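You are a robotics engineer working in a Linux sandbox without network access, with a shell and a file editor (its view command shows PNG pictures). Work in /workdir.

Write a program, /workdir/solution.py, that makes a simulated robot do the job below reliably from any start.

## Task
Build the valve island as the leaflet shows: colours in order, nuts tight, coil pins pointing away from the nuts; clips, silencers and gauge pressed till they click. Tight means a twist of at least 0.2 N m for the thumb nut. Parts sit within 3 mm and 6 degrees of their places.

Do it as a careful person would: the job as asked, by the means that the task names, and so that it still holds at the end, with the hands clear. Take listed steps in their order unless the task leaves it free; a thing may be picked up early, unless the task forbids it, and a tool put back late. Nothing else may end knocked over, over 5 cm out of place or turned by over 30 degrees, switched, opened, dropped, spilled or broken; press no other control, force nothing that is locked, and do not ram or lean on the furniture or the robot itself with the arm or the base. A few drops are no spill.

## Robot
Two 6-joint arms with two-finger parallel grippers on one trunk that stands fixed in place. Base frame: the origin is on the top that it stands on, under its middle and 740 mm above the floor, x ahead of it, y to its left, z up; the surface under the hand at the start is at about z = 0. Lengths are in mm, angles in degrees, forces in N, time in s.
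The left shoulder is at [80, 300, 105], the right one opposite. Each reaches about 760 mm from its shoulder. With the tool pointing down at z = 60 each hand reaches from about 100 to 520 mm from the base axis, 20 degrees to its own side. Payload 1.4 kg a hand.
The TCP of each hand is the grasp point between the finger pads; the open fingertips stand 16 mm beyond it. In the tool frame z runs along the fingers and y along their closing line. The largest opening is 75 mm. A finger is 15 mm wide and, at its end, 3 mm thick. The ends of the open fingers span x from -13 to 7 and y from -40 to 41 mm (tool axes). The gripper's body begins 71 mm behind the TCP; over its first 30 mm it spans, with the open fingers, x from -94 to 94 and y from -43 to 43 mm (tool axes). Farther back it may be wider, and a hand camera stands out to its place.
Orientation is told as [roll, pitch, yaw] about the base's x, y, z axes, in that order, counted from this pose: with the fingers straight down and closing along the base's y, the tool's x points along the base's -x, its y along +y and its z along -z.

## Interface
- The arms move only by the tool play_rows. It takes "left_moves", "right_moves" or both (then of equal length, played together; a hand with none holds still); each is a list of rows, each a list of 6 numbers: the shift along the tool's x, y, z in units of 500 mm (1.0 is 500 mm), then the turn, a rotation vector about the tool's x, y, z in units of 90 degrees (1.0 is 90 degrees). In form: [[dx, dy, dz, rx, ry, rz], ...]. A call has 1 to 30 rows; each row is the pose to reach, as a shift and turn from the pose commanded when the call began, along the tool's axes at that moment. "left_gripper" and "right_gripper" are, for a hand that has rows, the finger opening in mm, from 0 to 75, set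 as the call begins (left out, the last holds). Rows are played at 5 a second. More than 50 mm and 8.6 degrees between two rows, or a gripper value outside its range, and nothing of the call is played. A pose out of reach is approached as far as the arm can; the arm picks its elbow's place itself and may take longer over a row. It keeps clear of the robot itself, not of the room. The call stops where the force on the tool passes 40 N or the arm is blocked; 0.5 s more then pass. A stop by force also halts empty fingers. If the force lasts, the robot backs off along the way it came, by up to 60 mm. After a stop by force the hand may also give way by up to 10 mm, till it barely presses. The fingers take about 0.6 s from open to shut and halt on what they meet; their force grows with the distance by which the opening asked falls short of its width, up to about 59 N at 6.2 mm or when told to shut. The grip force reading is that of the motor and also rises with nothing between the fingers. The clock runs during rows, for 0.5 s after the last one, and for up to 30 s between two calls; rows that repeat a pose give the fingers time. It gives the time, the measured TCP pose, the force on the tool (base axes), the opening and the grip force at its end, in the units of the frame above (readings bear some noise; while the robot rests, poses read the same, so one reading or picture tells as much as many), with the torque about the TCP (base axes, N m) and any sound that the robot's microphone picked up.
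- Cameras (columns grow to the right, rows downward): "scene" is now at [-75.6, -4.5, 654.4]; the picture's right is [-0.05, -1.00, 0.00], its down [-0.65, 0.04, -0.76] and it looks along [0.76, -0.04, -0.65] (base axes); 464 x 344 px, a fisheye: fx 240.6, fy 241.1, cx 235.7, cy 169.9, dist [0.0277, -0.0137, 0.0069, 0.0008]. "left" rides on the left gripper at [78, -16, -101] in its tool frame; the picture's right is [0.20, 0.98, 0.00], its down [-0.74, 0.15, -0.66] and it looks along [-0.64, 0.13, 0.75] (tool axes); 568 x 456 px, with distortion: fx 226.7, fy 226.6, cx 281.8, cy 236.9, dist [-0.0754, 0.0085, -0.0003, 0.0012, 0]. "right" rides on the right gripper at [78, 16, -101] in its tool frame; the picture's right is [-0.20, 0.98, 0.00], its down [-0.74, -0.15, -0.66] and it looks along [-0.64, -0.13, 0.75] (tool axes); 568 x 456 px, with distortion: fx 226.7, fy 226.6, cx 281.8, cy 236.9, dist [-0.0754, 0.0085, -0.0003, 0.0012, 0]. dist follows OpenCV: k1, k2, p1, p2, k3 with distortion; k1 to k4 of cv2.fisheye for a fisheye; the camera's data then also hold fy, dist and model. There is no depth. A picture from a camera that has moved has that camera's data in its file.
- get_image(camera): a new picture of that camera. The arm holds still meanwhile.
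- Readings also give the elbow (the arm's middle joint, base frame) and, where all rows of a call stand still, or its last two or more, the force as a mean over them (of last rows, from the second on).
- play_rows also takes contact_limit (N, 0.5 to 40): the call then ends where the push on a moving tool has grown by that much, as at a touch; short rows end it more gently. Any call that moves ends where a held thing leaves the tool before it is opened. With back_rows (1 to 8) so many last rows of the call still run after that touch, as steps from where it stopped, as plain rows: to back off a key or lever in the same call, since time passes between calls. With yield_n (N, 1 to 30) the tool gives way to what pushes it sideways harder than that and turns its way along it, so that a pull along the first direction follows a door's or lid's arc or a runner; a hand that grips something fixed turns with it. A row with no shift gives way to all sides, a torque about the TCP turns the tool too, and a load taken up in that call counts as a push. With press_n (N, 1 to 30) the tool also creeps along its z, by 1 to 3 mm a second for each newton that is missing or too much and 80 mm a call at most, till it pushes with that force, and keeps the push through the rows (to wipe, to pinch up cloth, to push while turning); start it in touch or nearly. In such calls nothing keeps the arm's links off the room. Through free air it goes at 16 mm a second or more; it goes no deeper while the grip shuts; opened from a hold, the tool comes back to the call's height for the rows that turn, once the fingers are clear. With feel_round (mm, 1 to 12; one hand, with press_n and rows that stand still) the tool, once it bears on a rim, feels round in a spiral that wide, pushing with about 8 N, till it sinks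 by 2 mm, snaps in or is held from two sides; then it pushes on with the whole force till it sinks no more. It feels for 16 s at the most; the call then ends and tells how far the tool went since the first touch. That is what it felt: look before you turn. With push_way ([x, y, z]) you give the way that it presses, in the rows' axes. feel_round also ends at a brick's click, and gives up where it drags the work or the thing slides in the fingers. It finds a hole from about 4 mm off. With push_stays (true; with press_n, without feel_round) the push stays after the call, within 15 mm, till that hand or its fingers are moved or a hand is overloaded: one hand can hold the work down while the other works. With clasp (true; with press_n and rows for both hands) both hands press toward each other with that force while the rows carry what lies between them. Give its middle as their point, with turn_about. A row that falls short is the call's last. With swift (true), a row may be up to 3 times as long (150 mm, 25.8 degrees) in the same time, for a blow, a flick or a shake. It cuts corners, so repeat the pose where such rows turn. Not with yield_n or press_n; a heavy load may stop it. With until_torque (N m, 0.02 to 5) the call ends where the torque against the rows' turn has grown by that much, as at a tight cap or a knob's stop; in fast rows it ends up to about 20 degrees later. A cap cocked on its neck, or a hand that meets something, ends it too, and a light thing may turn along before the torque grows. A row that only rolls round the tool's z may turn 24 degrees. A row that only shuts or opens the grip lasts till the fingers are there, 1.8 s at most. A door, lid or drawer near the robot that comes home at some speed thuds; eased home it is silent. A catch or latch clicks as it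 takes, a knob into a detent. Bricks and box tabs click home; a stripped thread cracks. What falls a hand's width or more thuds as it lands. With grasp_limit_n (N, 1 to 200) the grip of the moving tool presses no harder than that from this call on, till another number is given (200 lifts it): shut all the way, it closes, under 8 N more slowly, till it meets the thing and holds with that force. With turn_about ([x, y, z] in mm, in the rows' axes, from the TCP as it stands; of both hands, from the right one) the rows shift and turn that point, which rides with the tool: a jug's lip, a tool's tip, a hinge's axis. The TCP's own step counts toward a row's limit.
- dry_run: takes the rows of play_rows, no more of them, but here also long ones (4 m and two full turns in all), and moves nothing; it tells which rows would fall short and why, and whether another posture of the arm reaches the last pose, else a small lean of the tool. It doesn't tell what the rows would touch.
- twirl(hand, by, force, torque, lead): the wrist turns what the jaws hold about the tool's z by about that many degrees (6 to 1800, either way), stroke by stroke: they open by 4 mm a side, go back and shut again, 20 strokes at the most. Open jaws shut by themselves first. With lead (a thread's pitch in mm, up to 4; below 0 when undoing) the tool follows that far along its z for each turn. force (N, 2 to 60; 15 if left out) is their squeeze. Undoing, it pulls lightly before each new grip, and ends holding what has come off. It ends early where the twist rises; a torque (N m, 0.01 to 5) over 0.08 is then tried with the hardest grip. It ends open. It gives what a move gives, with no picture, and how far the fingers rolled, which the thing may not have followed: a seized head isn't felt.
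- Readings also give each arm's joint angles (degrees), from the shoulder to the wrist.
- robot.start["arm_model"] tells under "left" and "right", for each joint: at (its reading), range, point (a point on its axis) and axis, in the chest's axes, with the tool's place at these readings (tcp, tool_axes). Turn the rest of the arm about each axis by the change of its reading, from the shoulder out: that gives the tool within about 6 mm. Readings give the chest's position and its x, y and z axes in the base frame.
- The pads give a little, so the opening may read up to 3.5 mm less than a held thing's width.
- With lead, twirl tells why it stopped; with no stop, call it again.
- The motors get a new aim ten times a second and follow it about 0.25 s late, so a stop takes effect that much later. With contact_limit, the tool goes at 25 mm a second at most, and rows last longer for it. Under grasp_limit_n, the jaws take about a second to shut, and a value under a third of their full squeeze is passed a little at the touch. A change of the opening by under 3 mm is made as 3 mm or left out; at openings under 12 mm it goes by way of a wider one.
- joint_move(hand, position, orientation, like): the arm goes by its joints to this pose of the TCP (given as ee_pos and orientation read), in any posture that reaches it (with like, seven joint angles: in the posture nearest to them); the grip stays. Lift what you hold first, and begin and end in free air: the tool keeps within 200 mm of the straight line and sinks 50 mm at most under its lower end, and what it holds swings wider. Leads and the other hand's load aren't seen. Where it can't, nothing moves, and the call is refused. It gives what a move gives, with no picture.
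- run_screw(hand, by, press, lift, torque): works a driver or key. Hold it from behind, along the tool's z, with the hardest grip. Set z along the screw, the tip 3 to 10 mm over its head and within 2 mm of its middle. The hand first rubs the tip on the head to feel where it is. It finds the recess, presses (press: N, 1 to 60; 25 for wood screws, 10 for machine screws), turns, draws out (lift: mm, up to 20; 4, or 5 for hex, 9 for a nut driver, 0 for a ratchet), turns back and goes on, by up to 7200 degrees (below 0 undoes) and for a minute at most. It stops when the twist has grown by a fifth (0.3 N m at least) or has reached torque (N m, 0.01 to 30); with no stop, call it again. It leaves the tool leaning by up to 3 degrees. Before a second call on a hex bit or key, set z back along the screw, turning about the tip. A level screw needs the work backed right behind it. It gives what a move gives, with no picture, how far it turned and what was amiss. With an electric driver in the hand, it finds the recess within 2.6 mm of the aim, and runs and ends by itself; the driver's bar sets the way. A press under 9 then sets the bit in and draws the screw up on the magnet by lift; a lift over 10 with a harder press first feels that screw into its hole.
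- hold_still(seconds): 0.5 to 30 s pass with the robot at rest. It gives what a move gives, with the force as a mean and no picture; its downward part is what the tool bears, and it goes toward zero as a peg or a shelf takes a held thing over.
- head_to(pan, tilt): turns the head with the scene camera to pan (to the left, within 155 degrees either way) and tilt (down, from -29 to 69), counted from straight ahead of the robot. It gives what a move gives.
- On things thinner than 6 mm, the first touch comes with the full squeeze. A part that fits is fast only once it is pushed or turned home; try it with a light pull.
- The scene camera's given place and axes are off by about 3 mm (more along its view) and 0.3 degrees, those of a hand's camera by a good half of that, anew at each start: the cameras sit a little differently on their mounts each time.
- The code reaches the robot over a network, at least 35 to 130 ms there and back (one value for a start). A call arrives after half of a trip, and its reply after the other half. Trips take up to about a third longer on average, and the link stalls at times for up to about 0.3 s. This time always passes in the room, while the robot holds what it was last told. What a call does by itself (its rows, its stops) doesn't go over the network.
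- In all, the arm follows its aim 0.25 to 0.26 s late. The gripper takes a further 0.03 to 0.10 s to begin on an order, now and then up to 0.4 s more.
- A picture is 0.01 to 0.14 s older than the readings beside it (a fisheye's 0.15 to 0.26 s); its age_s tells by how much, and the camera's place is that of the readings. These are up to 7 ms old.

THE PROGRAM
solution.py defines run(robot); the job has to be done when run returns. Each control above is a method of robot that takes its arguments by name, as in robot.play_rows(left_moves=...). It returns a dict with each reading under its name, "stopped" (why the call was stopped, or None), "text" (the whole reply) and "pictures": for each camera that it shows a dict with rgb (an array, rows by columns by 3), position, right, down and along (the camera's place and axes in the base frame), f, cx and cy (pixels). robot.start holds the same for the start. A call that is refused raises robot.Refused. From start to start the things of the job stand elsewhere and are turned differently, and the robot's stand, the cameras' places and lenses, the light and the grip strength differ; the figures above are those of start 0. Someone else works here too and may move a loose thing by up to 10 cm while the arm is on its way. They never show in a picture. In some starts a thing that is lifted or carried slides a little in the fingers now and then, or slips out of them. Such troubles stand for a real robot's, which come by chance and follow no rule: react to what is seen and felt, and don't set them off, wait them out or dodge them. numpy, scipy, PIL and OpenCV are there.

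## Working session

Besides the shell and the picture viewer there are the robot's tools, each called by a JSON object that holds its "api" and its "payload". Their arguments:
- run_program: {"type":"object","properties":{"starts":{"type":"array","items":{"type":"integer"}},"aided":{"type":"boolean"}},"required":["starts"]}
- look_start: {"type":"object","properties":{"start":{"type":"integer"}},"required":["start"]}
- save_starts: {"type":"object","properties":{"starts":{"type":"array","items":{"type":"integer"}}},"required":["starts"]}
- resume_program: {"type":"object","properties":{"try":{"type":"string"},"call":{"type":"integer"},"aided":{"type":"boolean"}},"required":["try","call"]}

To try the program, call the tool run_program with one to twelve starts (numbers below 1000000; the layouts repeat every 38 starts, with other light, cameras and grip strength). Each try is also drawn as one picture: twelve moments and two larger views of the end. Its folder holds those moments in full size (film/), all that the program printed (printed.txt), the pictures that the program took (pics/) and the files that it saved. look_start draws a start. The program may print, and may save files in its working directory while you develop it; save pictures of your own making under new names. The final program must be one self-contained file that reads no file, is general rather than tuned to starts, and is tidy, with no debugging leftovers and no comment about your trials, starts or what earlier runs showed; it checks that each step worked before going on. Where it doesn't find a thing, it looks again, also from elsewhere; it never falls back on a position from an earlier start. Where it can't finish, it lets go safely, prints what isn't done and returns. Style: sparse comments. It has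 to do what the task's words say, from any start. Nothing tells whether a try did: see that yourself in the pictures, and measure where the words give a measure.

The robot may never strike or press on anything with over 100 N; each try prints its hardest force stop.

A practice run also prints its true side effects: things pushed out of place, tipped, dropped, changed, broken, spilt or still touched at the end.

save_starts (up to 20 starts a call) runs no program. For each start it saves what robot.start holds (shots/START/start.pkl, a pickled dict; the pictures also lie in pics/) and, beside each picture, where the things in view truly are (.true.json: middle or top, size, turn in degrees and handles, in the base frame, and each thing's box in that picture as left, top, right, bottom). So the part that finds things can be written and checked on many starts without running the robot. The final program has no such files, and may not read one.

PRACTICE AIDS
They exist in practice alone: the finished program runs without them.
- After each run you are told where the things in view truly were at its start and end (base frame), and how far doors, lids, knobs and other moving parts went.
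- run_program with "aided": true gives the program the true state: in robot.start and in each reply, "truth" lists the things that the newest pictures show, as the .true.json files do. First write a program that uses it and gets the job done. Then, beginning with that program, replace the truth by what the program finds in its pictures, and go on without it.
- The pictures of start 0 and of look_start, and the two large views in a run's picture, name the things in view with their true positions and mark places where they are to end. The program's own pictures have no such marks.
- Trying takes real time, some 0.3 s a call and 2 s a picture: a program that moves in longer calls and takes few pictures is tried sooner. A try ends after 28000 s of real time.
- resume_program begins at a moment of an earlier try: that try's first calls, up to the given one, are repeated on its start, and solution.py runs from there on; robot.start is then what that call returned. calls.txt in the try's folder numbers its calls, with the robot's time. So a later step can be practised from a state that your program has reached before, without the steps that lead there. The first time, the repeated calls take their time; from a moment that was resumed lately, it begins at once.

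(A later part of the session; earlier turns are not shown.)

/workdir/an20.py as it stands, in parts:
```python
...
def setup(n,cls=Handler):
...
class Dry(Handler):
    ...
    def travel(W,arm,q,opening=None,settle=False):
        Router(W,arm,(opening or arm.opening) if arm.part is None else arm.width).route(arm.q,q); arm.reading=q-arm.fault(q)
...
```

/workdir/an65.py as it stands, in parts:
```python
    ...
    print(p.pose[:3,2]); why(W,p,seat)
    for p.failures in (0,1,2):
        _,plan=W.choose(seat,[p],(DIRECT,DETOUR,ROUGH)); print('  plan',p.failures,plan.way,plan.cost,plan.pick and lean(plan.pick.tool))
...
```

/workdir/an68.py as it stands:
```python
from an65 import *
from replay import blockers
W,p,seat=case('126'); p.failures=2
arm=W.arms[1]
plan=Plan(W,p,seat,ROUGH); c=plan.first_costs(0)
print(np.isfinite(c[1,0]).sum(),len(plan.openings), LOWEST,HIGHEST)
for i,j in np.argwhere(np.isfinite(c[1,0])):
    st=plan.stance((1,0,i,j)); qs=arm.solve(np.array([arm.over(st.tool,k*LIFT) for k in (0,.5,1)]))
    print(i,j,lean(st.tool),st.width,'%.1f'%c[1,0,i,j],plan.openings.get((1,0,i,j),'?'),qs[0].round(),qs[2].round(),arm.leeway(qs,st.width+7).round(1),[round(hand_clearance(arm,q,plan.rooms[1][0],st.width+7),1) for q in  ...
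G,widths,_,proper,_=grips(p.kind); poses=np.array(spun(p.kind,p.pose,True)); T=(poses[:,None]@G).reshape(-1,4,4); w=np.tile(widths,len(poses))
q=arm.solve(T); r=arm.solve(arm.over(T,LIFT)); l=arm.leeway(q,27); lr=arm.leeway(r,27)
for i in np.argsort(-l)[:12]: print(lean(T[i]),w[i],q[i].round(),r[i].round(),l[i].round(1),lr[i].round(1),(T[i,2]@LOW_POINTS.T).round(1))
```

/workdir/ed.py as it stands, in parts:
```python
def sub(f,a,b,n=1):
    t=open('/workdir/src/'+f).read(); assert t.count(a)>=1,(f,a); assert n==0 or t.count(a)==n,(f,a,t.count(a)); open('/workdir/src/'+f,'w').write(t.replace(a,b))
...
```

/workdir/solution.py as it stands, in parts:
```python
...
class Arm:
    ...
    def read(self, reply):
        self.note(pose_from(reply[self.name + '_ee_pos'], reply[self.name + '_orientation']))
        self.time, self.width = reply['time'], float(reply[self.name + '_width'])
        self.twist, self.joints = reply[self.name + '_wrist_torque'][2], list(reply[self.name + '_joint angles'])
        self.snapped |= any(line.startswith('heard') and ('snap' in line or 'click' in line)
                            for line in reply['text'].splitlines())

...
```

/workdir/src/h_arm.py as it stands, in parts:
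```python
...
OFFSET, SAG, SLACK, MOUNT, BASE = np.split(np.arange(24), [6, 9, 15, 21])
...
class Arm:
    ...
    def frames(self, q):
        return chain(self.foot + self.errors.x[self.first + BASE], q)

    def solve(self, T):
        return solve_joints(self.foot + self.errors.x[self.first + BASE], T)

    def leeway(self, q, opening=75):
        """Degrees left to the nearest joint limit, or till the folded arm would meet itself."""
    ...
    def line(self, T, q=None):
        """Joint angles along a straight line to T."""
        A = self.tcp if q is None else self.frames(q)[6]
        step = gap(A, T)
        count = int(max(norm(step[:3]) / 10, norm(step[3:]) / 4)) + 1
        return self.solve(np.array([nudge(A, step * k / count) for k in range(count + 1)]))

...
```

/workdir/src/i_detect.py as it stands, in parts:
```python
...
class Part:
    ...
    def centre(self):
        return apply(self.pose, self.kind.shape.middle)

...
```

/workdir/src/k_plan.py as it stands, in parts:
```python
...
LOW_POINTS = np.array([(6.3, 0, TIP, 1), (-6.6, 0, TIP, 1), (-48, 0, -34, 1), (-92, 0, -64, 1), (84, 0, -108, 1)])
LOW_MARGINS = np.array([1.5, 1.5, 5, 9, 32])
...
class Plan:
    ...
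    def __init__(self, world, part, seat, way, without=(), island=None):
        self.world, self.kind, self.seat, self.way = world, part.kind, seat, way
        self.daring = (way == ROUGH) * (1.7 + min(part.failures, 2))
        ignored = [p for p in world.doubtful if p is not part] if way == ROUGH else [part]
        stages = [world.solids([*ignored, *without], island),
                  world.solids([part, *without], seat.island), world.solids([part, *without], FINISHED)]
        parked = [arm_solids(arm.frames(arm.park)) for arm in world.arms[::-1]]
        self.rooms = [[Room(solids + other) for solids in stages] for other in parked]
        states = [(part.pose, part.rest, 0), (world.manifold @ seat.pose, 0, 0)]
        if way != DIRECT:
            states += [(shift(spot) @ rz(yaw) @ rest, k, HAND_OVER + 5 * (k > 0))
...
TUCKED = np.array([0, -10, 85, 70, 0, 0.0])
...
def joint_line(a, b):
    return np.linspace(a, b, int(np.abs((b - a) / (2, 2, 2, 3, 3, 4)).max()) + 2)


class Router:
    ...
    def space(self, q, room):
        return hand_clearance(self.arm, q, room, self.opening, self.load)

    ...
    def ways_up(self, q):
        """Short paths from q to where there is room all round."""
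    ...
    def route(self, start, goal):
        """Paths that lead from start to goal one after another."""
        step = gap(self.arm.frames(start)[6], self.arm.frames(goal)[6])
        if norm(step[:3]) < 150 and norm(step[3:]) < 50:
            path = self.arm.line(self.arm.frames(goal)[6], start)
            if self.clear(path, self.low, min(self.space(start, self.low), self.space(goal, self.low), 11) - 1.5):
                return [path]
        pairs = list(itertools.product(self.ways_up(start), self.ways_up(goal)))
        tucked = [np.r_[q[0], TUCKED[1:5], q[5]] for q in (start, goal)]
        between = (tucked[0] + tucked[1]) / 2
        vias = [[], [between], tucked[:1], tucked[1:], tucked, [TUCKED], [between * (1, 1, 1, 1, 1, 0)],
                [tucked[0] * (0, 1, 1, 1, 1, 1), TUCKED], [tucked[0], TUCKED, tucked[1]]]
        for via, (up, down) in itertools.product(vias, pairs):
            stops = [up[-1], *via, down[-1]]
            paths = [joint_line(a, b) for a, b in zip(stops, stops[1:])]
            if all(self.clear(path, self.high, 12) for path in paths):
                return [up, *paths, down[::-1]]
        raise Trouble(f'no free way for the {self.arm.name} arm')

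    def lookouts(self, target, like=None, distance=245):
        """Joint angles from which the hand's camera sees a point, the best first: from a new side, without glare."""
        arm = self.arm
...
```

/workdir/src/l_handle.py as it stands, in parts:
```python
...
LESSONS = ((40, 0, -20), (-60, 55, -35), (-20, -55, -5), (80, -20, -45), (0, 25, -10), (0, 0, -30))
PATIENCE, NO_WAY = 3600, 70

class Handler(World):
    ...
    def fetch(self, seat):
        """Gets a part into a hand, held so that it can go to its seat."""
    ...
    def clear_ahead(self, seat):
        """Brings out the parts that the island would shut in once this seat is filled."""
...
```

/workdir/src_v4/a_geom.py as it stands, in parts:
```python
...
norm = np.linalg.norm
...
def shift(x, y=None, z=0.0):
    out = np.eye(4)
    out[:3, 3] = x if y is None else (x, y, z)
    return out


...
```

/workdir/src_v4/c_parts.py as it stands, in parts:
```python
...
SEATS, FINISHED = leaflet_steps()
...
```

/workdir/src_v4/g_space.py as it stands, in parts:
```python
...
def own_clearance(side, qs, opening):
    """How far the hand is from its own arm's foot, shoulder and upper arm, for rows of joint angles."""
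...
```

```bash
cd /workdir && cat >> an68.py <<'E'
print('low ok')
ok=(T[:,2]@LOW_POINTS.T>LOW_MARGINS-[0,0,2,5,4]).all(1)
off=W.errors.x[24+OFFSET]
for i in np.argsort(-(l-99*~ok))[:12]: print(lean(T[i]),w[i],q[i].round(),r[i].round(),l[i].round(1),lr[i].round(1),own_clearance(-1,np.array([q[i],q[i]-off,r[i],r[i]-off]),27).round(1),(T[i,2]@LOW_POINTS.T).round(1),T[i,:3,2])
print(p.pose, p.kind.holds)
E
python an68.py | sed -n '14,$p'; grep -n "clip" runs/016_start12/trace.txt | tail -20; sed -n '/COIL_CLIP =/,+8p;/def clip/,+14p' src/c_parts.py
```

```text
low ok
39 20 [-146.   18.  133.   70.    2.  -24.] [-148.   17.  123.   82.    1.  -22.] -1.6 -1.5 [ 7.8  0.8 37.1 30.2] [ 13.3   5.3  15.4  10.2 152.7] [ 0.57  0.35 -0.74]
34 20 [-144.   13.  135.   69.    1.  -25.] [-147.   12.  125.   81.   -0.  -23.] -2.5 -0.1 [ 6.8 -1.1 36.3 29. ] [ 12.7   5.5  20.9  20.2 153.1] [ 0.5   0.34 -0.79]
19 20 [-147.   -3.  143.   65.   -0.  -35.] [-151.   -4.  132.   76.   -2.  -32.] -2.6 -4.4 [10.1 -1.2 26.  16.9] [  6.8   2.5  32.8  45.6 144.1] [ 0.34  0.23 -0.91]
19 20 [-147.   -4.  142.   66.   -0.  -36.] [-150.   -4.  132.   77.   -2.  -32.] -2.8 -4.0 [ 9.8 -1.5 24.1 15.2] [ 10.8   6.5  36.8  49.5 148.1] [ 0.34  0.23 -0.91]
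24 20 [-149.    1.  141.   66.    1.  -33.] [-153.    1.  130.   78.   -0.  -30.] -3.0 -6.3 [10.8  0.2 24.8 16.5] [ 11.4   6.1  31.6  39.9 150.8] [ 0.42  0.22 -0.88]
29 20 [-143.    8.  138.   67.   -0.  -26.] [-145.    8.  127.   78.   -2.  -24.] -3.1 1.1 [ 6.6 -2.2 36.5 28.3] [  8.    1.8  22.3  26.1 148.5] [ 0.43  0.33 -0.84]
24 20 [-150.    2.  141.   65.    1.  -33.] [-153.    1.  131.   77.   -0.  -30.] -3.4 -6.6 [11.2  0.6 26.8 18.2] [  7.4   2.1  27.6  36.  146.8] [ 0.42  0.22 -0.88]
29 20 [-142.    8.  137.   68.   -0.  -26.] [-145.    8.  126.   79.   -2.  -24.] -3.4 1.4 [ 5.8 -2.9 35.5 27.4] [ 12.    5.8  26.3  30.1 152.5] [ 0.43  0.33 -0.84]
15 20 [-144.   -8.  145.   64.   -2.  -38.] [-148.   -8.  134.   75.   -4.  -34.] -3.5 -1.8 [ 6.3 -2.9 25.2 15.8] [  6.2   3.   37.9  54.9 140.4] [ 0.26  0.23 -0.94]
15 20 [-144.   -9.  144.   65.   -2.  -39.] [-148.   -9.  133.   76.   -3.  -35.] -3.6 -1.5 [ 5.5 -3.2 23.4 14.1] [ 10.2   6.9  41.8  58.9 144.3] [ 0.26  0.23 -0.94]
25 20 [-150.   -2.  143.   63.    6.  -14.] [-152.    0.  131.   73.    5.  -12.] -3.7 -5.8 [ 1.7 -3.1 17.1 20.2] [  7.9   2.4  28.7  37.3 151.5] [ 0.41  0.11 -0.91]
24 20 [-141.    3.  140.   65.   -1.  -28.] [-144.    4.  128.   76.   -3.  -25.] -4.0 2.7 [ 5.5 -4.  35.7 26.8] [  7.4   2.1  27.6  36.  146.8] [ 0.35  0.32 -0.88]
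[[   1.     0.     0.     6.3]
 [   0.     1.     0.  -353. ]
 [   0.     0.     1.     0.1]
 [   0.     0.     0.     1. ]] [((0, 0, 9), array([0., 1., 0.]), 20, 10), ((0, 0, 4), array([0., 1., 0.]), 20, 11)]
COIL_CLIP = Kind('clip', CLIP, YELLOW, True, [rx(0), ry(90), rx(180)], 1,
                 [((0, 0, 9), EY, 20, 10), ((0, 0, 4), EY, 20, 11)])
PLUG_SILENCER = Kind('silencer', SILENCER, WHITE, True, [ry(90), rx(0), rx(180)], 1,
                     [((0, 0, 33), EY, 17.6, 10.5), ((0, 0, 23.5), EZ, 47, 10.5)])
PLUG_GAUGE = Kind('gauge', GAUGE, DARK, True, [rx(0), ry(90), rx(180), ry(54)], 2, [((0, 0, 33), EY, 42, 8)])
KINDS = [*VALVES.values(), *COILS.values(), THUMB_NUT, COIL_CLIP, PLUG_SILENCER, PLUG_GAUGE]


class Seat:
```

```bash
cd /workdir && python - <<'E'
from ed import *
sub('k_plan.py',"(1.7 + min(part.failures, 2))","(1.7 + min(part.failures, 4))")
sub('l_handle.py',"PATIENCE, NO_WAY = 3600, 70","PATIENCE, NO_WAY = 5400, 70")
E
sed -i 's/for p.failures in (0,1,2):/for p.failures in (0,1,2,3,4):/' an65.py; python an65.py 126 | tail -6
(python an20.py 0 2 3 7 10 12 17 18 > v/d1.txt 2>&1 &  python an20.py 19 26 28 30 31 33 34 > v/d2.txt 2>&1; wait); cat v/d1.txt v/d2.txt
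```

```text
   right q [-140.    2.  139.   67.   -1.  -28.] lim 7.7 J1 own 4.1 lean 24 w 20 room 4.4 2.8
  plan 0 0 inf None
  plan 1 0 inf None
  plan 2 0 inf None
  plan 3 0 inf None
  plan 4 3 49.468530226975524 34
0 30s 10:r20W44+r-10
2 33s 3:l15W10+l-10
3 28s 0:l-40W10+l-10
7 44s 3:l-10W10+r-10 10:r40W44+l-20
10 21s 
12 29s 2:l0W10+r-10 15:r15ROUGH[4.-355.]+r-10
17 25s 
18 24s 11:r-10W44+r-10 15:r24ROUGH[133.-316.]+r-10
19 31s 0:!no_free_way_for_the_right_arm[120.-159.] 14:r-39ROUGH[608.-585.]+r-10
26 28s 16:r-10W47+r25 17:r-40ROUGH[481.-677.]+r35
28 26s 10:r-25W44+r-10 16:r-45ROUGH[645.-497.]+r25
30 21s 11:r-40W44+r-10
31 26s 10:r15ROUGH[65.-426.]+r-10
33 38s 11:r-10W44+r-10 16:SHOVE!30,52(1s)r-10+r30
34 32s 
```

```bash
cd /workdir && cat src/m_fit.py src/i_detect.py
```

```text
# ---------------------------------------------------------------- fitting a part

THREAD, NUT_HOLD, NUT_OPENING, ARCH = 6.0, 10.5 + TIP, 40.0, 14.0
CLUTCH, TWIST = 26, 0.33
PUSH_FITS = (COIL_CLIP, PLUG_SILENCER, PLUG_GAUGE)


class Fitting:
    """A held part and its seat. Heights count from the seat."""

    def __init__(self, world, seat, stance):
        self.world, self.seat, self.arm, self.opening = world, seat, stance.arm, stance.opening
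        self.spin = rz(bearing((inv(world.manifold) @ stance.part_pose)[:3, 0]) * seat.kind.turned)
        self.arm.snapped = False

    @property
    def home(self):
        return self.world.manifold @ self.seat.pose

    def goal(self, height):
        return self.home @ shift(0, 0, height) @ self.spin @ inv(self.arm.in_hand)

    @property
    def offset(self):
        return apply(inv(self.home) @ self.arm.tcp @ self.arm.in_hand, self.seat.mouth) - self.seat.mouth

    @property
    def entered(self):
        return self.offset[2] < self.seat.travel - 3.2 and norm(self.offset[:2]) < 5

    def push(self, q, force):
        return self.arm.give(q, -force * EZ, apply(self.arm.in_hand, self.seat.mouth))

    def measure(self):
        view = self.arm.picture()
        self.world.follow_island(view)
        if not (self.arm.holds and self.world.sight_held(view)):
            raise Trouble(f'the {self.seat.kind.name} is not seen in the fingers')

    def check_grip(self):
        """The part may have slid so that the hand no longer fits at the seat."""
        arm, room = self.arm, self.world.room_for(self.arm)
        lowest = THREAD * (self.seat.kind is THUMB_NUT)
        qs = arm.solve(np.array([self.goal(h) for h in np.linspace(lowest, self.seat.travel + 4, 3)]))
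        for opening in (self.opening, arm.width + 8) if arm.leeway(qs).min() > 0.5 else ():
            if all(hand_clearance(arm, q, room, opening) > 0.5 for q in qs):
                self.opening = opening
                return
        raise Trouble(f'the {self.seat.kind.name} has slid in the fingers')

    def feel(self, moves, force):
        """Pushes lightly while the part's mouth makes small moves."""
        arm, mouth = self.arm, self.home @ shift(self.seat.mouth)
        rows = arm.solve(np.array([mouth @ move @ inv(mouth) @ self.goal(self.offset[2]) for move in moves]))
        arm.play([command + self.push(rows[-1], force) for command in arm.led(rows)])

    def enter(self):
        """Brings the part's hole onto its post, or its stem into its port."""
        arm, rim = self.arm, self.seat.travel
        self.world.travel(arm, arm.solve(self.goal(rim + 20)), settle=True)
        for radius in (4, 5, 4, 6):
            self.measure()
            self.check_grip()
            arm.follow(arm.line(self.goal(rim + 4)), speed=0.3, settle=True)
            self.measure()
            arm.settle(self.goal(rim + 3.5), 0.8, 2.5)
            arm.follow(arm.line(self.goal(max(rim - 9, 0))), speed=0.15)
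            if self.offset[2] > rim - 4:
                radii = radius * np.r_[np.linspace(0.3, 1, 14), 1, 1, 0.9, 0.8, 0.6, 0.4, 0.2, 0]
                self.feel([shift(r * np.cos(0.8 * k), r * np.sin(0.8 * k)) for k, r in enumerate(radii)], 3)
            self.measure()
            if self.entered:
                astray = self.home[:3, :2] @ self.offset[:2] * max(1 - 1.5 / (norm(self.offset[:2]) + 1e-9), 0)
                arm.in_hand = inv(arm.tcp) @ shift(-astray) @ arm.tcp @ arm.in_hand
                return
            self.world.rise(arm, rim + 12 - self.offset[2])
        raise Trouble(f'the {self.seat.name} does not go in')

    def lower(self):
        """Slides a valve or a coil down, rocking it if it catches."""
        arm = self.arm
        arm.follow(arm.line(self.goal(1.5)), speed=0.2)
        for rock in (2.5, 4, 6, 0):
            q = arm.solve(self.goal(0))
            arm.play(arm.shaken(q + self.push(q, 3)))
            if self.offset[2] < 2.5:
                return
            self.feel([rz(rock * np.sin(k * np.pi / 4)) for k in range(17)], 5)
        raise Trouble(f'the {self.seat.name} does not go down')

    @property
    def too_slanted(self):
        """Whether the wrist would bear too much of a firm push."""
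        push = self.push(self.arm.q, 30)
        return np.abs(push).max() > 20 or self.arm.leeway(self.arm.q + push) < -1

    def press(self):
        arm = self.arm
        arm.trim = np.zeros(6)
        for force in (5, 13, 21, 27, 33):
            if not arm.snapped:
                q = arm.solve(self.goal(np.clip(self.offset[2], 0, 8)))
                arm.play(arm.shaken(q + self.push(q, force), (1.0, 0.75)))
        if not arm.snapped:
            q = arm.solve(self.goal(0))
            arm.play(arm.shaken(q))
            before = self.offset[2]
            arm.play(arm.shaken(q + self.push(q, -3), (1.0, 0.75)))
            rise = self.offset[2] - before
            arm.play(arm.shaken(q, (1.0, 0.75)))
            if rise > 3:
                raise Trouble(f'the {self.seat.name} does not click')
        arm.play([arm.command(arm.solve(self.goal(0)))] * 2)

    def on_nut(self, yaw, height):
        return self.home @ shift(0, 0, height + NUT_HOLD) @ rz(yaw) @ DOWN

    @property
    def yaw(self):
        heading = bearing(apply(inv(self.home), self.arm.foot) * -1)
        return heading + wrap(bearing((inv(self.home) @ self.arm.tcp @ DOWN)[:3, 0]) - heading)

    def sweep(self):
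        """The yaws between which the hand can turn the nut, and open at either end."""
        arm, rooms = self.arm, (self.world.room_for(self.arm, MANIFOLD), self.world.room_for(self.arm))
        ends = []
        for step in (-4, 4):
            yaw = end = self.yaw
            while True:
                q = arm.solve(self.on_nut(yaw + step, 0))
                if arm.leeway(q) < 4 or hand_clearance(arm, q, rooms[0], NUT_OPENING) < 6:
                    break
                yaw += step
                end = yaw if hand_clearance(arm, q, rooms[1], NUT_OPENING) > 7 else end
            ends.append(end)
        if ends[1] - ends[0] < 60:
            raise Trouble(f'the hand has no room to turn the {self.seat.name}')
        return ends

    def go_back(self, yaw, height):
        """Opens, turns back above the nut and the valve's tube, and comes down round the nut."""
        arm, shares = self.arm, np.linspace(0, 1, 50)
        lifts = ARCH * np.minimum(shares * max(abs(yaw - self.yaw), 20) / 20, 1)
        poses = [self.on_nut(a, height + lift) for a, lift in zip(np.linspace(self.yaw, yaw, 50), lifts)]
        rows = arm.paced(arm.solve(np.array(poses)), 2.5)
        down = [arm.command(arm.solve(self.on_nut(yaw, height + ARCH * share))) for share in (0.6, 0.15, -0.1, -0.1)]
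        arm.play([arm.command(arm.q)] * 3 + arm.led(rows) + arm.shaken(rows[-1]) + down, NUT_OPENING, swift=True)

    def turn(self, yaw, height, wait, force):
        """Turns the nut with a grip that slips when it seats."""
        arm = self.arm
        rows = arm.paced(arm.solve(np.array([self.on_nut(a, height) for a in np.linspace(self.yaw, yaw, 50)])), 2.5)
        commands = [command + arm.give(q, -force * EZ) for command, q in zip(arm.led(rows), rows)]
        arm.play([arm.command(arm.q)] * wait + commands, 0, swift=True, grasp_limit_n=CLUTCH)
        if not 21 < arm.width < 28:
            raise Trouble(f'the {self.seat.name} is not in the fingers')

    def screw(self, left):
        """Runs the nut down by about so many turns, the last part in short steps, and tightens it."""
        arm, world, (low, high) = self.arm, self.world, self.sweep()
        arm.part, arm.trim = None, np.zeros(6)
        for stroke in range(int(4000 / (high - low))):
            height, free, at = np.clip(left, 0, THREAD), 360 * left - 90, high
            self.go_back(high, height)
            if stroke % 3 == 0:
                world.unsettle(0.7, 0.3)
                world.follow_island(arm.picture())
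            arm.settle(self.on_nut(high, height), 4, 3.5)
            stops = [low] if free > high - low else np.arange(high - np.clip(free, 40, high - low - 21), low + 20, -40)
            for stop in stops:
                self.turn(stop, max(height - 0.5, 0), 5 * (at == high), 2.5 * (stroke == 0))
                left, at = left - (at - stop) / 360, stop
                idle = max(np.median(arm.idle_twists), 0.1)
                if left > 0.25:
                    arm.idle_twists.append(arm.twist)
                elif (arm.twist > idle + 0.08 or left < -0.5 and stop == stops[-1]) and self.tighten(idle):
                    return
        raise Trouble(f'the {self.seat.name} does not get tight')

    def tighten(self, idle):
        """Twists with the hardest grip. Tells if the nut stood a twist well beyond what free turning reads."""
        arm, twists = self.arm, [0.0]
        arm.grip(0)
        q, start = arm.q, self.yaw
        for torque in np.arange(0.5, 3.4, 0.2):
            arm.play([arm.command(q + arm.give(q, 0 * EZ, torque=-torque * EZ))] * 3)
            twists.append(arm.twist - idle)
            if np.mean(twists[-2:]) > TWIST or start - self.yaw > 4 and max(twists[-2:]) < 0.1:
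                break
        return np.mean(twists[-2:]) > TWIST or len(twists) > 12 and np.mean(twists[-5:]) > TWIST - 0.05

    def release(self):
        nut = self.seat.kind is THUMB_NUT
        self.world.unsettle(0.7, 0.3)
        self.world.let_go(self.arm, NUT_OPENING if nut else self.opening, 45)


# ---------------------------------------------------------------- finding loose parts

# paint, share, mean tone and its deviations, once the mat has been brought to its usual colour
TONES = np.array([
    (MAT, 1.0, 2.72, -0.325, -0.22, 0.10, 0.025, 0.02), (MAT, 0.15, 2.52, -0.31, -0.22, 0.10, 0.04, 0.03),
    (STEEL, 0.8, 2.90, -0.11, -0.115, 0.12, 0.035, 0.03), (STEEL, 0.2, 2.60, -0.15, -0.14, 0.15, 0.06, 0.04),
    (DARK, 0.6, 2.30, -0.12, -0.10, 0.15, 0.06, 0.04), (DARK, 0.4, 2.10, -0.24, -0.18, 0.15, 0.08, 0.06),
    (RED, 1.0, 2.55, 0.55, -0.18, 0.20, 0.20, 0.05), (BLUE, 1.0, 2.55, -0.48, 0.28, 0.20, 0.06, 0.12),
    (GREEN, 0.85, 2.54, -0.70, -0.45, 0.18, 0.10, 0.055), (GREEN, 0.15, 2.75, -0.50, -0.34, 0.08, 0.06, 0.04),
    (YELLOW, 0.5, 2.85, 0.02, -1.00, 0.07, 0.05, 0.28), (YELLOW, 0.35, 2.58, -0.05, -0.95, 0.10, 0.07, 0.28),
    (YELLOW, 0.15, 3.02, -0.08, -0.35, 0.06, 0.04, 0.20), (BRASS, 0.45, 2.70, 0.04, -0.65, 0.08, 0.04, 0.10),
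    (BRASS, 0.4, 2.45, -0.10, -0.63, 0.09, 0.07, 0.12), (BRASS, 0.15, 2.93, -0.04, -0.40, 0.09, 0.05, 0.20),
    (WHITE, 0.55, 2.98, -0.10, -0.11, 0.10, 0.035, 0.03), (WHITE, 0.45, 2.65, -0.16, -0.15, 0.13, 0.05, 0.04),
    (MIRROR, 0.6, 2.57, -0.30, -0.22, 0.10, 0.05, 0.035), (MIRROR, 0.4, 2.70, -0.13, -0.13, 0.25, 0.06, 0.05),
    (HOLE, 1.0, 2.05, -0.25, -0.30, 0.20, 0.40, 0.30)], np.float32)
GRAIN = 2.0


def paint_gains(tones):
    """For each paint, how much better it explains a pixel than bare mat does, from -1 to 1."""
    squares = (((tones[..., None, :] - TONES[:, 2:5]) / TONES[:, 5:]) ** 2).sum(-1)
    odds = TONES[:, 1] / TONES[:, 5:].prod(1) / (1 + squares / 6) ** 4.5
    odds = odds @ (TONES[:, :1] == np.arange(len(PAINT))).astype(np.float32)
    fitness = np.log(0.05 + odds / odds.max(-1, keepdims=True))
    return (fitness - fitness[..., :1]) / 3


def patch_points(centre, ray, rows, columns):
    right = unit(np.cross(ray, EZ + 1e-4 * EX))
    down = np.cross(ray, right)
    i, j = np.mgrid[-rows:rows + 1, -columns:columns + 1] * GRAIN
    return centre + i[..., None] * down + j[..., None] * right


@functools.lru_cache(maxsize=None)
def template(kind, rest, yaw, slope, distance):
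    """The paints of a part seen from the -x side: which they are, and a mask for each."""
    pose, ray = rz(yaw) @ kind.rests[rest], ry(slope)[:3, 0]
    centre, half = apply(pose, kind.shape.middle), int(kind.shape.radius * 1.1 / GRAIN) + 1
    eye = centre - distance * ray
    points = patch_points(centre, ray, half, half)
    paint = cast([(kind.shape, pose)], eye, unit(points.reshape(-1, 3) - eye))[1].reshape(points.shape[:2])
    a, b = (int(half - np.abs(k - half).max()) for k in np.nonzero(paint))
    paint = paint[a:len(paint) - a, b:len(paint) - b]
    paints = np.unique(paint[paint > 0])
    return paints, (paint[..., None] == paints).astype(np.float32), centre


class Part:
    def __init__(self, kind, rest, pose, quality=1.0, distance=0.0):
        self.kind, self.rest, self.pose, self.quality, self.distance = kind, rest, pose, quality, distance
        self.trust, self.seen_by, self.failures, self.on_top = quality, (), 0, False

    @property
    def body(self):
        return self.kind.shape, self.pose

    @property
    def centre(self):
        return apply(self.pose, self.kind.shape.middle)

    @property
    def bottom(self):
        return apply(self.pose, self.kind.shape.rims[:, 0])[:, 2].min()

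    def rolled(self, rest):
        """The poses in which it would lie in the same place on another side."""
        body = self.kind.shape.solids[0]['spots'].mean(0)
        poses = [rz(bearing(self.pose[:3, 0]) + a) @ self.kind.rests[rest] for a in range(0, 360, 90)]
        return [shift(*(apply(self.pose, body) - apply(pose, body))[:2]) @ pose for pose in poses]


def spread_about(T, deviations):
    """Covariance in a body's own axes, from deviations along the axes of T (given in the body's frame)."""
    A = np.zeros((6, 6))
    A[:3, :3] = A[3:, 3:] = T[:3, :3]
    A[:3, 3:] = np.radians(np.cross(T[:3, 3], T[:3, :3].T).T)
    return A @ np.diag(np.square(deviations)) @ A.T


def lying_spread(kind, pose, along, up, tilt, yaw):
    """Covariance, in its own axes, of a part that lies on the bench."""
    return spread_about(inv(pose) @ shift(apply(pose, kind.shape.middle)), (along, along, up, tilt, tilt, yaw))


class Finder:
    """Explains what isn't mat in a view by parts. screens: bodies that are known and may hide things."""

    def __init__(self, view, screens, bounds, reach):
        self.view, self.screens, self.eye = view, screens, view.pose[:3, 3]
        self.rgb = (view.rgb * (PAINT[MAT] / mat_colour(view))).astype(np.float32)
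        grid = np.stack(np.meshgrid(*(np.arange(1, n, 3) for n in view.size)), -1)
        spots = view.at_height(grid, 0.0)
        clear = ((spots[:, :2] > bounds[:, 0] + 8) & (spots[:, :2] < bounds[:, 1] - 8)).all(1)
        clear &= norm(spots - self.eye, axis=1) < reach
        clear[clear] = cast(screens, self.eye, unit(spots[clear] - self.eye))[2] < 0
        clear = cv2.resize(clear.reshape(grid.shape[:2]).astype(np.uint8), None, fx=3, fy=3, interpolation=0)
        clear = np.pad(clear, (0, 3), 'edge')[:view.size[1], :view.size[0]]
        self.clear = cv2.erode(clear, np.ones((5, 5) if view.fisheye else (9, 9))) * (view.blind == 0)
        self.clear[self.rgb.max(2) < 4] = 0
        off = tone(cv2.GaussianBlur(self.rgb, None, 0.6)) - tone(PAINT[MAT])
        self.odd = ((norm(off[..., 1:], axis=2) > 0.12) | (off[..., 0] < -0.36)).astype(np.uint8)

    def sees(self, part):
        """The share of a part that would be in plain sight."""
        pixels = self.view.pixels(apply(part.pose, part.kind.shape.rims[::4, 0]))
        return float((self.view.inside(pixels) & (nearest(self.clear, pixels) > 0)).mean())

    def parts(self, kinds, near=None, within=np.inf, any_way=False):
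        found, free = [], self.clear.copy()
        count, labels = cv2.connectedComponents(cv2.dilate(self.odd * free, np.ones((3, 3))))
        for label in range(1, count):
            blob = (labels == label).astype(np.uint8)
            for _ in range(4):
                pixels = np.argwhere(cv2.erode(blob * self.odd * free, np.ones((2, 2))))[:, ::-1]
                if len(pixels) < 4:
                    break
                spots = self.view.at_height(pixels[::len(pixels) // 200 + 1], 12.0)
                area = len(pixels) * (norm(spots.mean(0) - self.eye) / self.view.focus[0]) ** 2
                if area < 50 or (near is not None and norm(spots[:, :2] - near[:2], axis=1).min() > within):
                    break
                part = self.explain(spots, blob, free, kinds, any_way)
                if part is None:
                    break
                found.append(part)
                free *= 1 - self.cover(part)
        return found

    def cover(self, part):
        mask = np.zeros_like(self.clear)
        for solid in part.kind.shape.solids:
            outline = self.view.pixels(apply(part.pose, solid['spots']))
            cv2.fillConvexPoly(mask, cv2.convexHull(np.rint(outline).astype(np.int32)), 1)
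        return cv2.dilate(mask, np.ones((3, 3) if self.view.fisheye else (7, 7)))

    def patch(self, centre, half):
        """A grid round a centre, square to the view: its points, pixels and paints' gains, and how it is seen."""
        ray, distance = unit(centre - self.eye), norm(centre - self.eye)
        points = patch_points(centre, ray, int(half / GRAIN), int(half / GRAIN))
        pixels, slope = self.view.pixels(points), int(round(angle(ray, ray * (1, 1, 0)) / 10)) * 10
        sight = bearing(ray), slope, 200 if distance < 270 else 380 if distance < 550 else 800
        return points, pixels, paint_gains(tone(sample(self.rgb, pixels))), sight

    def fallen(self, kind, around, others):
        """A part of this kind that lies on the island, the first of the screens, near a point. Or None."""
        island, frame, options = Room(hull(*self.screens[0])), self.screens[0][1], []
        seats = np.array([(frame @ seat.pose)[:3, 3] for seat in SEATS if seat.kind is kind])
        for level in (DECK, DECK + 30, DECK + 60):
            points, gains, known, sight = self.news(around * (1, 1, 0) + (level + 15) * EZ, others)
            guesses = []
            for rest in range(len(kind.rests)):
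                found = self.match(kind, rest, gains, points, sight, level)
                guesses += found[:1] + [f for f in found if abs(wrap(f[1] - found[0][1])) > 60][:3]
            for *_, rest, pose in sorted(guesses, key=lambda guess: -guess[0])[:8]:
                middle = shift(apply(pose, kind.shape.middle))
                wedged = [(shift(0, 0, -5) @ middle @ rx(a) @ inv(middle) @ pose, 12)
                          for a in (-40, 40) if level == DECK + 30]
                for start, slack in [(pose, 0), (pose, 8)] + wedged:
                    score, part = self.judge(kind, rest, start, gains, points, known, slack)
                    spots = apply(part.pose, kind.shape.rims[:, 0])
                    free, borne = (island.distances(spots - sunk * EZ).min() for sunk in (0, 6))
                    seated = part.pose[2, 2] > 0.9 and norm((seats - part.pose[:3, 3])[:, :2], axis=1).min() < 6
                    if free > -4 - slack / 4 and borne < 0 and not seated and score > 12 and part.quality > 0.28:
                        part.on_top = True
                        options.append((score * part.quality * (1 - slack / 100), part))
        return max(options, key=lambda option: option[0], default=(0, None))[1]

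    def news(self, centre, others):
        """A patch over the island, with gains that count from the paint that the island itself would show."""
        points, pixels, gains, sight = self.patch(centre, 130)
        _, usual, body = cast(self.screens + others, self.eye, unit(points.reshape(-1, 3) - self.eye))
        usual = (usual[:, None] == np.arange(len(PAINT))).astype(np.uint8).reshape(gains.shape)
        gains -= np.where(cv2.dilate(usual, np.ones((2, 2))), gains, -2).max(-1, keepdims=True)
        known = self.view.inside(pixels, 1) & (body <= 0).reshape(gains.shape[:2])
        over = np.abs(apply(inv(self.screens[0][1]), self.view.at_height(pixels, centre[2]))[:, :2]) < (70, 170)
        gains = np.where(over.all(1).reshape(*known.shape, 1), gains, np.minimum(gains, 0)) * known[..., None]
        return points, gains.astype(np.float32), known, sight

    def explain(self, spots, blob, free, kinds, any_way):
        centre = np.median(spots, 0)
        points, pixels, gains, sight = self.patch(centre, min(norm(spots - centre, axis=1).max() + 62, 150))
        known = self.view.inside(pixels, 1) & (nearest(free, pixels) > 0)
        own = nearest(cv2.dilate(blob, np.ones((5, 5))), pixels) > 0
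        gains = (np.where(own[..., None], gains, np.minimum(gains, 0.1)) * known[..., None]).astype(np.float32)
        amounts = np.maximum(gains[own], 0).sum(0)
        kinds = [k for k in kinds if amounts[k.paint] > 0.2 * amounts.max()]
        worth, best, closely = 0.0, None, any_way and not self.view.fisheye
        for unusual in (False, True):
            guesses, more = [], []
            for kind, rest in ((k, r) for k in kinds for r in range(len(k.rests)) if (r >= k.usual) == unusual):
                found = self.match(kind, rest, gains, points, sight)
                guesses += found[:1] + [f for f in found if abs(wrap(f[1] - found[0][1])) > 60][:2]
                if closely and best and kind is best.kind:
                    more += found if kind.turned else [(0, 0, kind, rest, pose) for pose in best.rolled(rest)]
            guesses = sorted(guesses, key=lambda guess: -guess[0])[:9 if unusual else 5] + more
            score, part = max((self.judge(*guess[2:], gains, points, known) for guess in guesses),
                              key=lambda j: j[0] * (j[1].quality if unusual else 1), default=(0.0, None))
            if score > 0 and (best is None or (0.93 if closely else 0.8) * score * part.quality > worth * best.quality):
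                worth, best = score, part
            if not any_way and (self.view.fisheye or best and best.quality > 0.55):
                break
        return best if worth > 12 and best.quality > 0.2 else None

    def match(self, kind, rest, gains, points, sight, level=0.0):
        """The likeliest place of a part for each yaw, the best first."""
        found = []
        for yaw in kind.yaws(rest, 20):
            paints, masks, centre = template(kind, rest, yaw, *sight[1:])
            scores = cv2.matchTemplate(np.ascontiguousarray(gains[..., paints[:4]]),
                                       np.ascontiguousarray(masks[..., :4]), cv2.TM_CCORR)
            _, score, _, (j, i) = cv2.minMaxLoc(scores)
            way = points[i + len(masks) // 2, j + masks.shape[1] // 2] - self.eye
            spot = self.eye + way * (level + centre[2] - self.eye[2]) / min(way[2], -1.0)
            found.append((score, yaw, kind, rest, shift(*spot[:2], level) @ rz(sight[0] + yaw) @ kind.rests[rest]))
        return sorted(found, key=lambda f: -f[0])

    def judge(self, kind, rest, pose, gains, points, known, slack=0):
        reaches = (2, 1.5, 1.5) if self.view.fisheye else (6, 4, 3, 2)
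        spread = lying_spread(kind, pose, 6, 1.5 + slack / 2, 0.5 + slack, 12)
        fit = Fit(self.view, kind.shape, pose, spread, self.screens, reaches)
        paint = cast([(kind.shape, fit.pose)], self.eye, unit(points.reshape(-1, 3) - self.eye))[1]
        cells, gains = np.flatnonzero(paint), gains.reshape(len(paint), -1)
        facing_up = (paint[cells] == MIRROR) & (gains[cells, STEEL] > gains[cells, MIRROR]) & (rest > 0)
        paint[cells[facing_up]] = STEEL
        score = gains[cells, paint[cells]].sum()
        telling = paint[cells] != MIRROR
        shown = known.ravel()[cells][telling].sum()
        quality = min(score / (shown + 0.25 * (telling.sum() - shown) + 1), 1.0) * np.sqrt(fit.score)
        part = Part(kind, rest, fit.pose, quality, norm(fit.pose[:3, 3] - self.eye))
        return score * (0.5 + 0.5 * fit.score), part
```

```bash
cd /workdir && cat > an69.py <<'E'
from an20 import *
import traceback
n=int(sys.argv[1]); W=setup(n,Dry); W.clear_ahead(SEATS[0]); print(W.s)
try:
    st=W.fetch(SEATS[0]); W.travel(st.arm,st.arm.solve(shift(0,0,SEATS[0].travel+8)@st.tool))
except Trouble as e:
    traceback.print_exc(); tb=e.__traceback__
    while tb.tb_next: tb=tb.tb_next
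    L=tb.tb_frame.f_locals; R=L['self']; print(W.s,L['start'].round(),L['goal'].round(),len(R.ways_up(L['start'])),len(R.ways_up(L['goal'])),R.opening,[ (R.space(q,R.low),R.space(q,R.high),R.arm.leeway(q,R.opening)) for q in (L['start'],L['goal'])])
    print([(p.kind.name,p.centre.round()) for p in W.loose if norm(p.centre[:2]-(120,-159))<200], R.arm.frames(L['goal'])[6].round(2))
E
python an69.py 19
```

```text
 [  88.  -25.  122.   85.  -10. -101.] [  69.  -25.  138.   69.  -10. -103.] 1 1 45.0 [(15.0, 15.0, np.float64(2.662800280769801)), (np.float64(5.447776385866504), np.float64(-27.283126718997607), np.float64(5.009589744201513))]
[('blue valve', array([ 120., -159.,   34.])), ('silver valve', array([ 186., -302.,   34.])), ('thumb nut', array([90., -9.,  9.])), ('thumb nut', array([232., -73.,   9.]))] [[  -0.82    0.56    0.14  104.07]
 [   0.55    0.83   -0.1  -148.25]
 [  -0.17    0.     -0.98   57.89]
 [   0.      0.      0.      1.  ]]Traceback (most recent call last):
  File "/workdir/an69.py", line 5, in <module>
    st=W.fetch(SEATS[0]); W.travel(st.arm,st.arm.solve(shift(0,0,SEATS[0].travel+8)@st.tool))
  File "/workdir/src/l_handle.py", line 160, in fetch
    if self.take(part, plan):
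       ~~~~~~~~~^^^^^^^^^^^^
  File "/workdir/src/l_handle.py", line 172, in take
    return self.pick(part, plan.pick, plan.way == ROUGH)
           ~~~~~~~~~^^^^^^^^^^^^^^^^^^^^^^^^^^^^^^^^^^^^
  File "/workdir/an20.py", line 27, in pick
    arm=st.arm; W.travel(arm,arm.solve(arm.over(st.tool,LIFT)),st.opening); W.loose.remove(part); arm.part,arm.in_hand,arm.width=part,inv(st.grip),st.width
                ~~~~~~~~^^^^^^^^^^^^^^^^^^^^^^^^^^^^^^^^^^^^^^^^^^^^^^^^^^
  File "/workdir/an20.py", line 19, in travel
    Router(W,arm,(opening or arm.opening) if arm.part is None else arm.width).route(arm.q,q); arm.reading=q-arm.fault(q)
    ~~~~~~~~~~~~~~~~~~~~~~~~~~~~~~~~~~~~~~~~~~~~~~~~~~~~~~~~~~~~~~~~~~~~~~~~~~~~~~~^^^^^^^^^
  File "/workdir/src/k_plan.py", line 270, in route
    raise Trouble(f'no free way for the {self.arm.name} arm')
dev.Trouble: no free way for the right arm
```

```bash
cd /workdir && cat >> an69.py <<'E'
    up,down=R.ways_up(L['start'])[0],R.ways_up(L['goal'])[0]
    print(up[-1].round(),down[-1].round(),len(up),len(down))
    print([(round(R.space(q,R.high)),round(float(R.arm.leeway(q,45)))) for q in joint_line(up[-1],down[-1])])
    t=[np.r_[q[0],TUCKED[1:5],q[5]] for q in (up[-1],down[-1])]
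    for a,b in ((up[-1],t[0]),(t[0],t[1]),(t[1],down[-1])): print([(round(R.space(q,R.high)),round(float(R.arm.leeway(q,45)))) for q in joint_line(a,b)])
    print([(round(R.space(q,R.low)),round(float(R.arm.leeway(q,45)))) for q in R.arm.line(R.arm.frames(L['goal'])[6],L['start'])], R.arm.frames(L['start'])[6][:3,3])
E
python an69.py 19 2>/dev/null | tail -6
```

```text
[  88.  -25.  122.   85.  -10. -101.] [  65.  -29.  131.   63.  -28. -112.] 1 3
[(15, 3), (14, 4), (5, 6), (-2, 8), (-7, 10), (-10, 12), (-9, 12), (-6, 11), (0, 10), (8, 9), (15, 8), (15, 7), (15, 6)]
[(15, 3), (15, 3), (8, 4), (1, 5), (-6, 6), (-13, 7), (-19, 8), (-25, 8), (-31, 9), (-37, 10), (-42, 11), (-32, 12), (-23, 12), (-23, 13), (-24, 14), (-24, 15), (-23, 16), (-21, 16), (-19, 17), (-18, 17)]
[(-18, 17), (-9, 16), (0, 15), (9, 14), (15, 13), (15, 12), (15, 12), (15, 11), (15, 10), (15, 9), (15, 8), (15, 7), (15, 6)]
[(15, 6), (15, 6), (15, 6), (15, 6), (15, 6), (15, 6), (15, 6), (15, 6), (15, 6), (15, 6), (15, 6), (15, 6), (15, 6), (15, 6), (15, 6), (15, 6), (15, 6), (15, 6), (15, 6), (15, 6), (15, 6), (15, 6), (15, 6), (15, 6), (15, 6)]
[(15, 3), (15, 4), (15, 6), (11, 8), (8, 9), (6, 8), (4, 6), (4, 5), (4, 5), (5, 5)] [  51.97 -141.52  130.08]
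```

```bash
cd /workdir && python - <<'E'
from ed import *
sub('k_plan.py',"""                return [up, *paths, down[::-1]]
        raise""","""                return [up, *paths, down[::-1]]
        park = self.arm.park
        if start is not park and goal is not park:
            return self.route(start, park) + self.route(park, goal)
        raise""")
E
python an20.py 19; python build.py rec.py; python lint.py | grep -v "unused local"
```

```text
19 30s 14:r-39ROUGH[608.-585.]+r-10
2524 lines
undefined _REC in note
undefined _REC in T
undefined _REC in lambda
undefined _REC in lambda
undefined _REC in _tight
undefined _REC in lambda
undefined _REC in run
unused globals ['_restore']
never read ['told']
never set ['__dict__', '__traceback__', 'default_rng', 'extract_tb', 'format_exc', 'get_image', 'head_to', 'held', 'hold_still', 'joint_move', 'n0', 'normal', 'play_rows', 'process_time', 'suppress', 'write', 'y0']
long lines [2437, 2447, 2452, 2462, 2469, 2472, 2485, 2486, 2487, 2490, 2493, 2495, 2498, 2504, 2508, 2513, 2515, 2524]
```

```bash
cd /workdir && grep -n "park = self.arm.park" src/k_plan.py solution.py; grep -n "min(part.failures, 4)\|^PATIENCE" solution.py; python -c "import ast;ast.parse(open('solution.py').read());print('parses')"; ps aux --sort=-%cpu | head -4; ls runs | tail -3; df -h /workdir | tail -1
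```

```text
src/k_plan.py:270:        park = self.arm.park
solution.py:1726:        park = self.arm.park
1538:        self.daring = (way == ROUGH) * (1.7 + min(part.failures, 4))
1761:PATIENCE, NO_WAY = 5400, 70
parses
USER       PID %CPU %MEM    VSZ   RSS TTY      STAT START   TIME COMMAND
root         1  0.5  0.3  67608 14356 ?        S<Ll 06:44   5:51 /process_api --firecracker-init --addr 0.0.0.0:2024 --max-ws-buffer-size 32768 --block-local-connections --log-vsock-port 5002 --control-vsock-port 5001 --listen-vsock-port 2024 --tcp-readiness-only --auth-required
root      8692  0.1  0.0      0     0 ?        I    23:45   0:00 [kdamond.0]
017_start140
017_start142
017_start144
/dev/vda        252G  6.1G   76G   8% /
```

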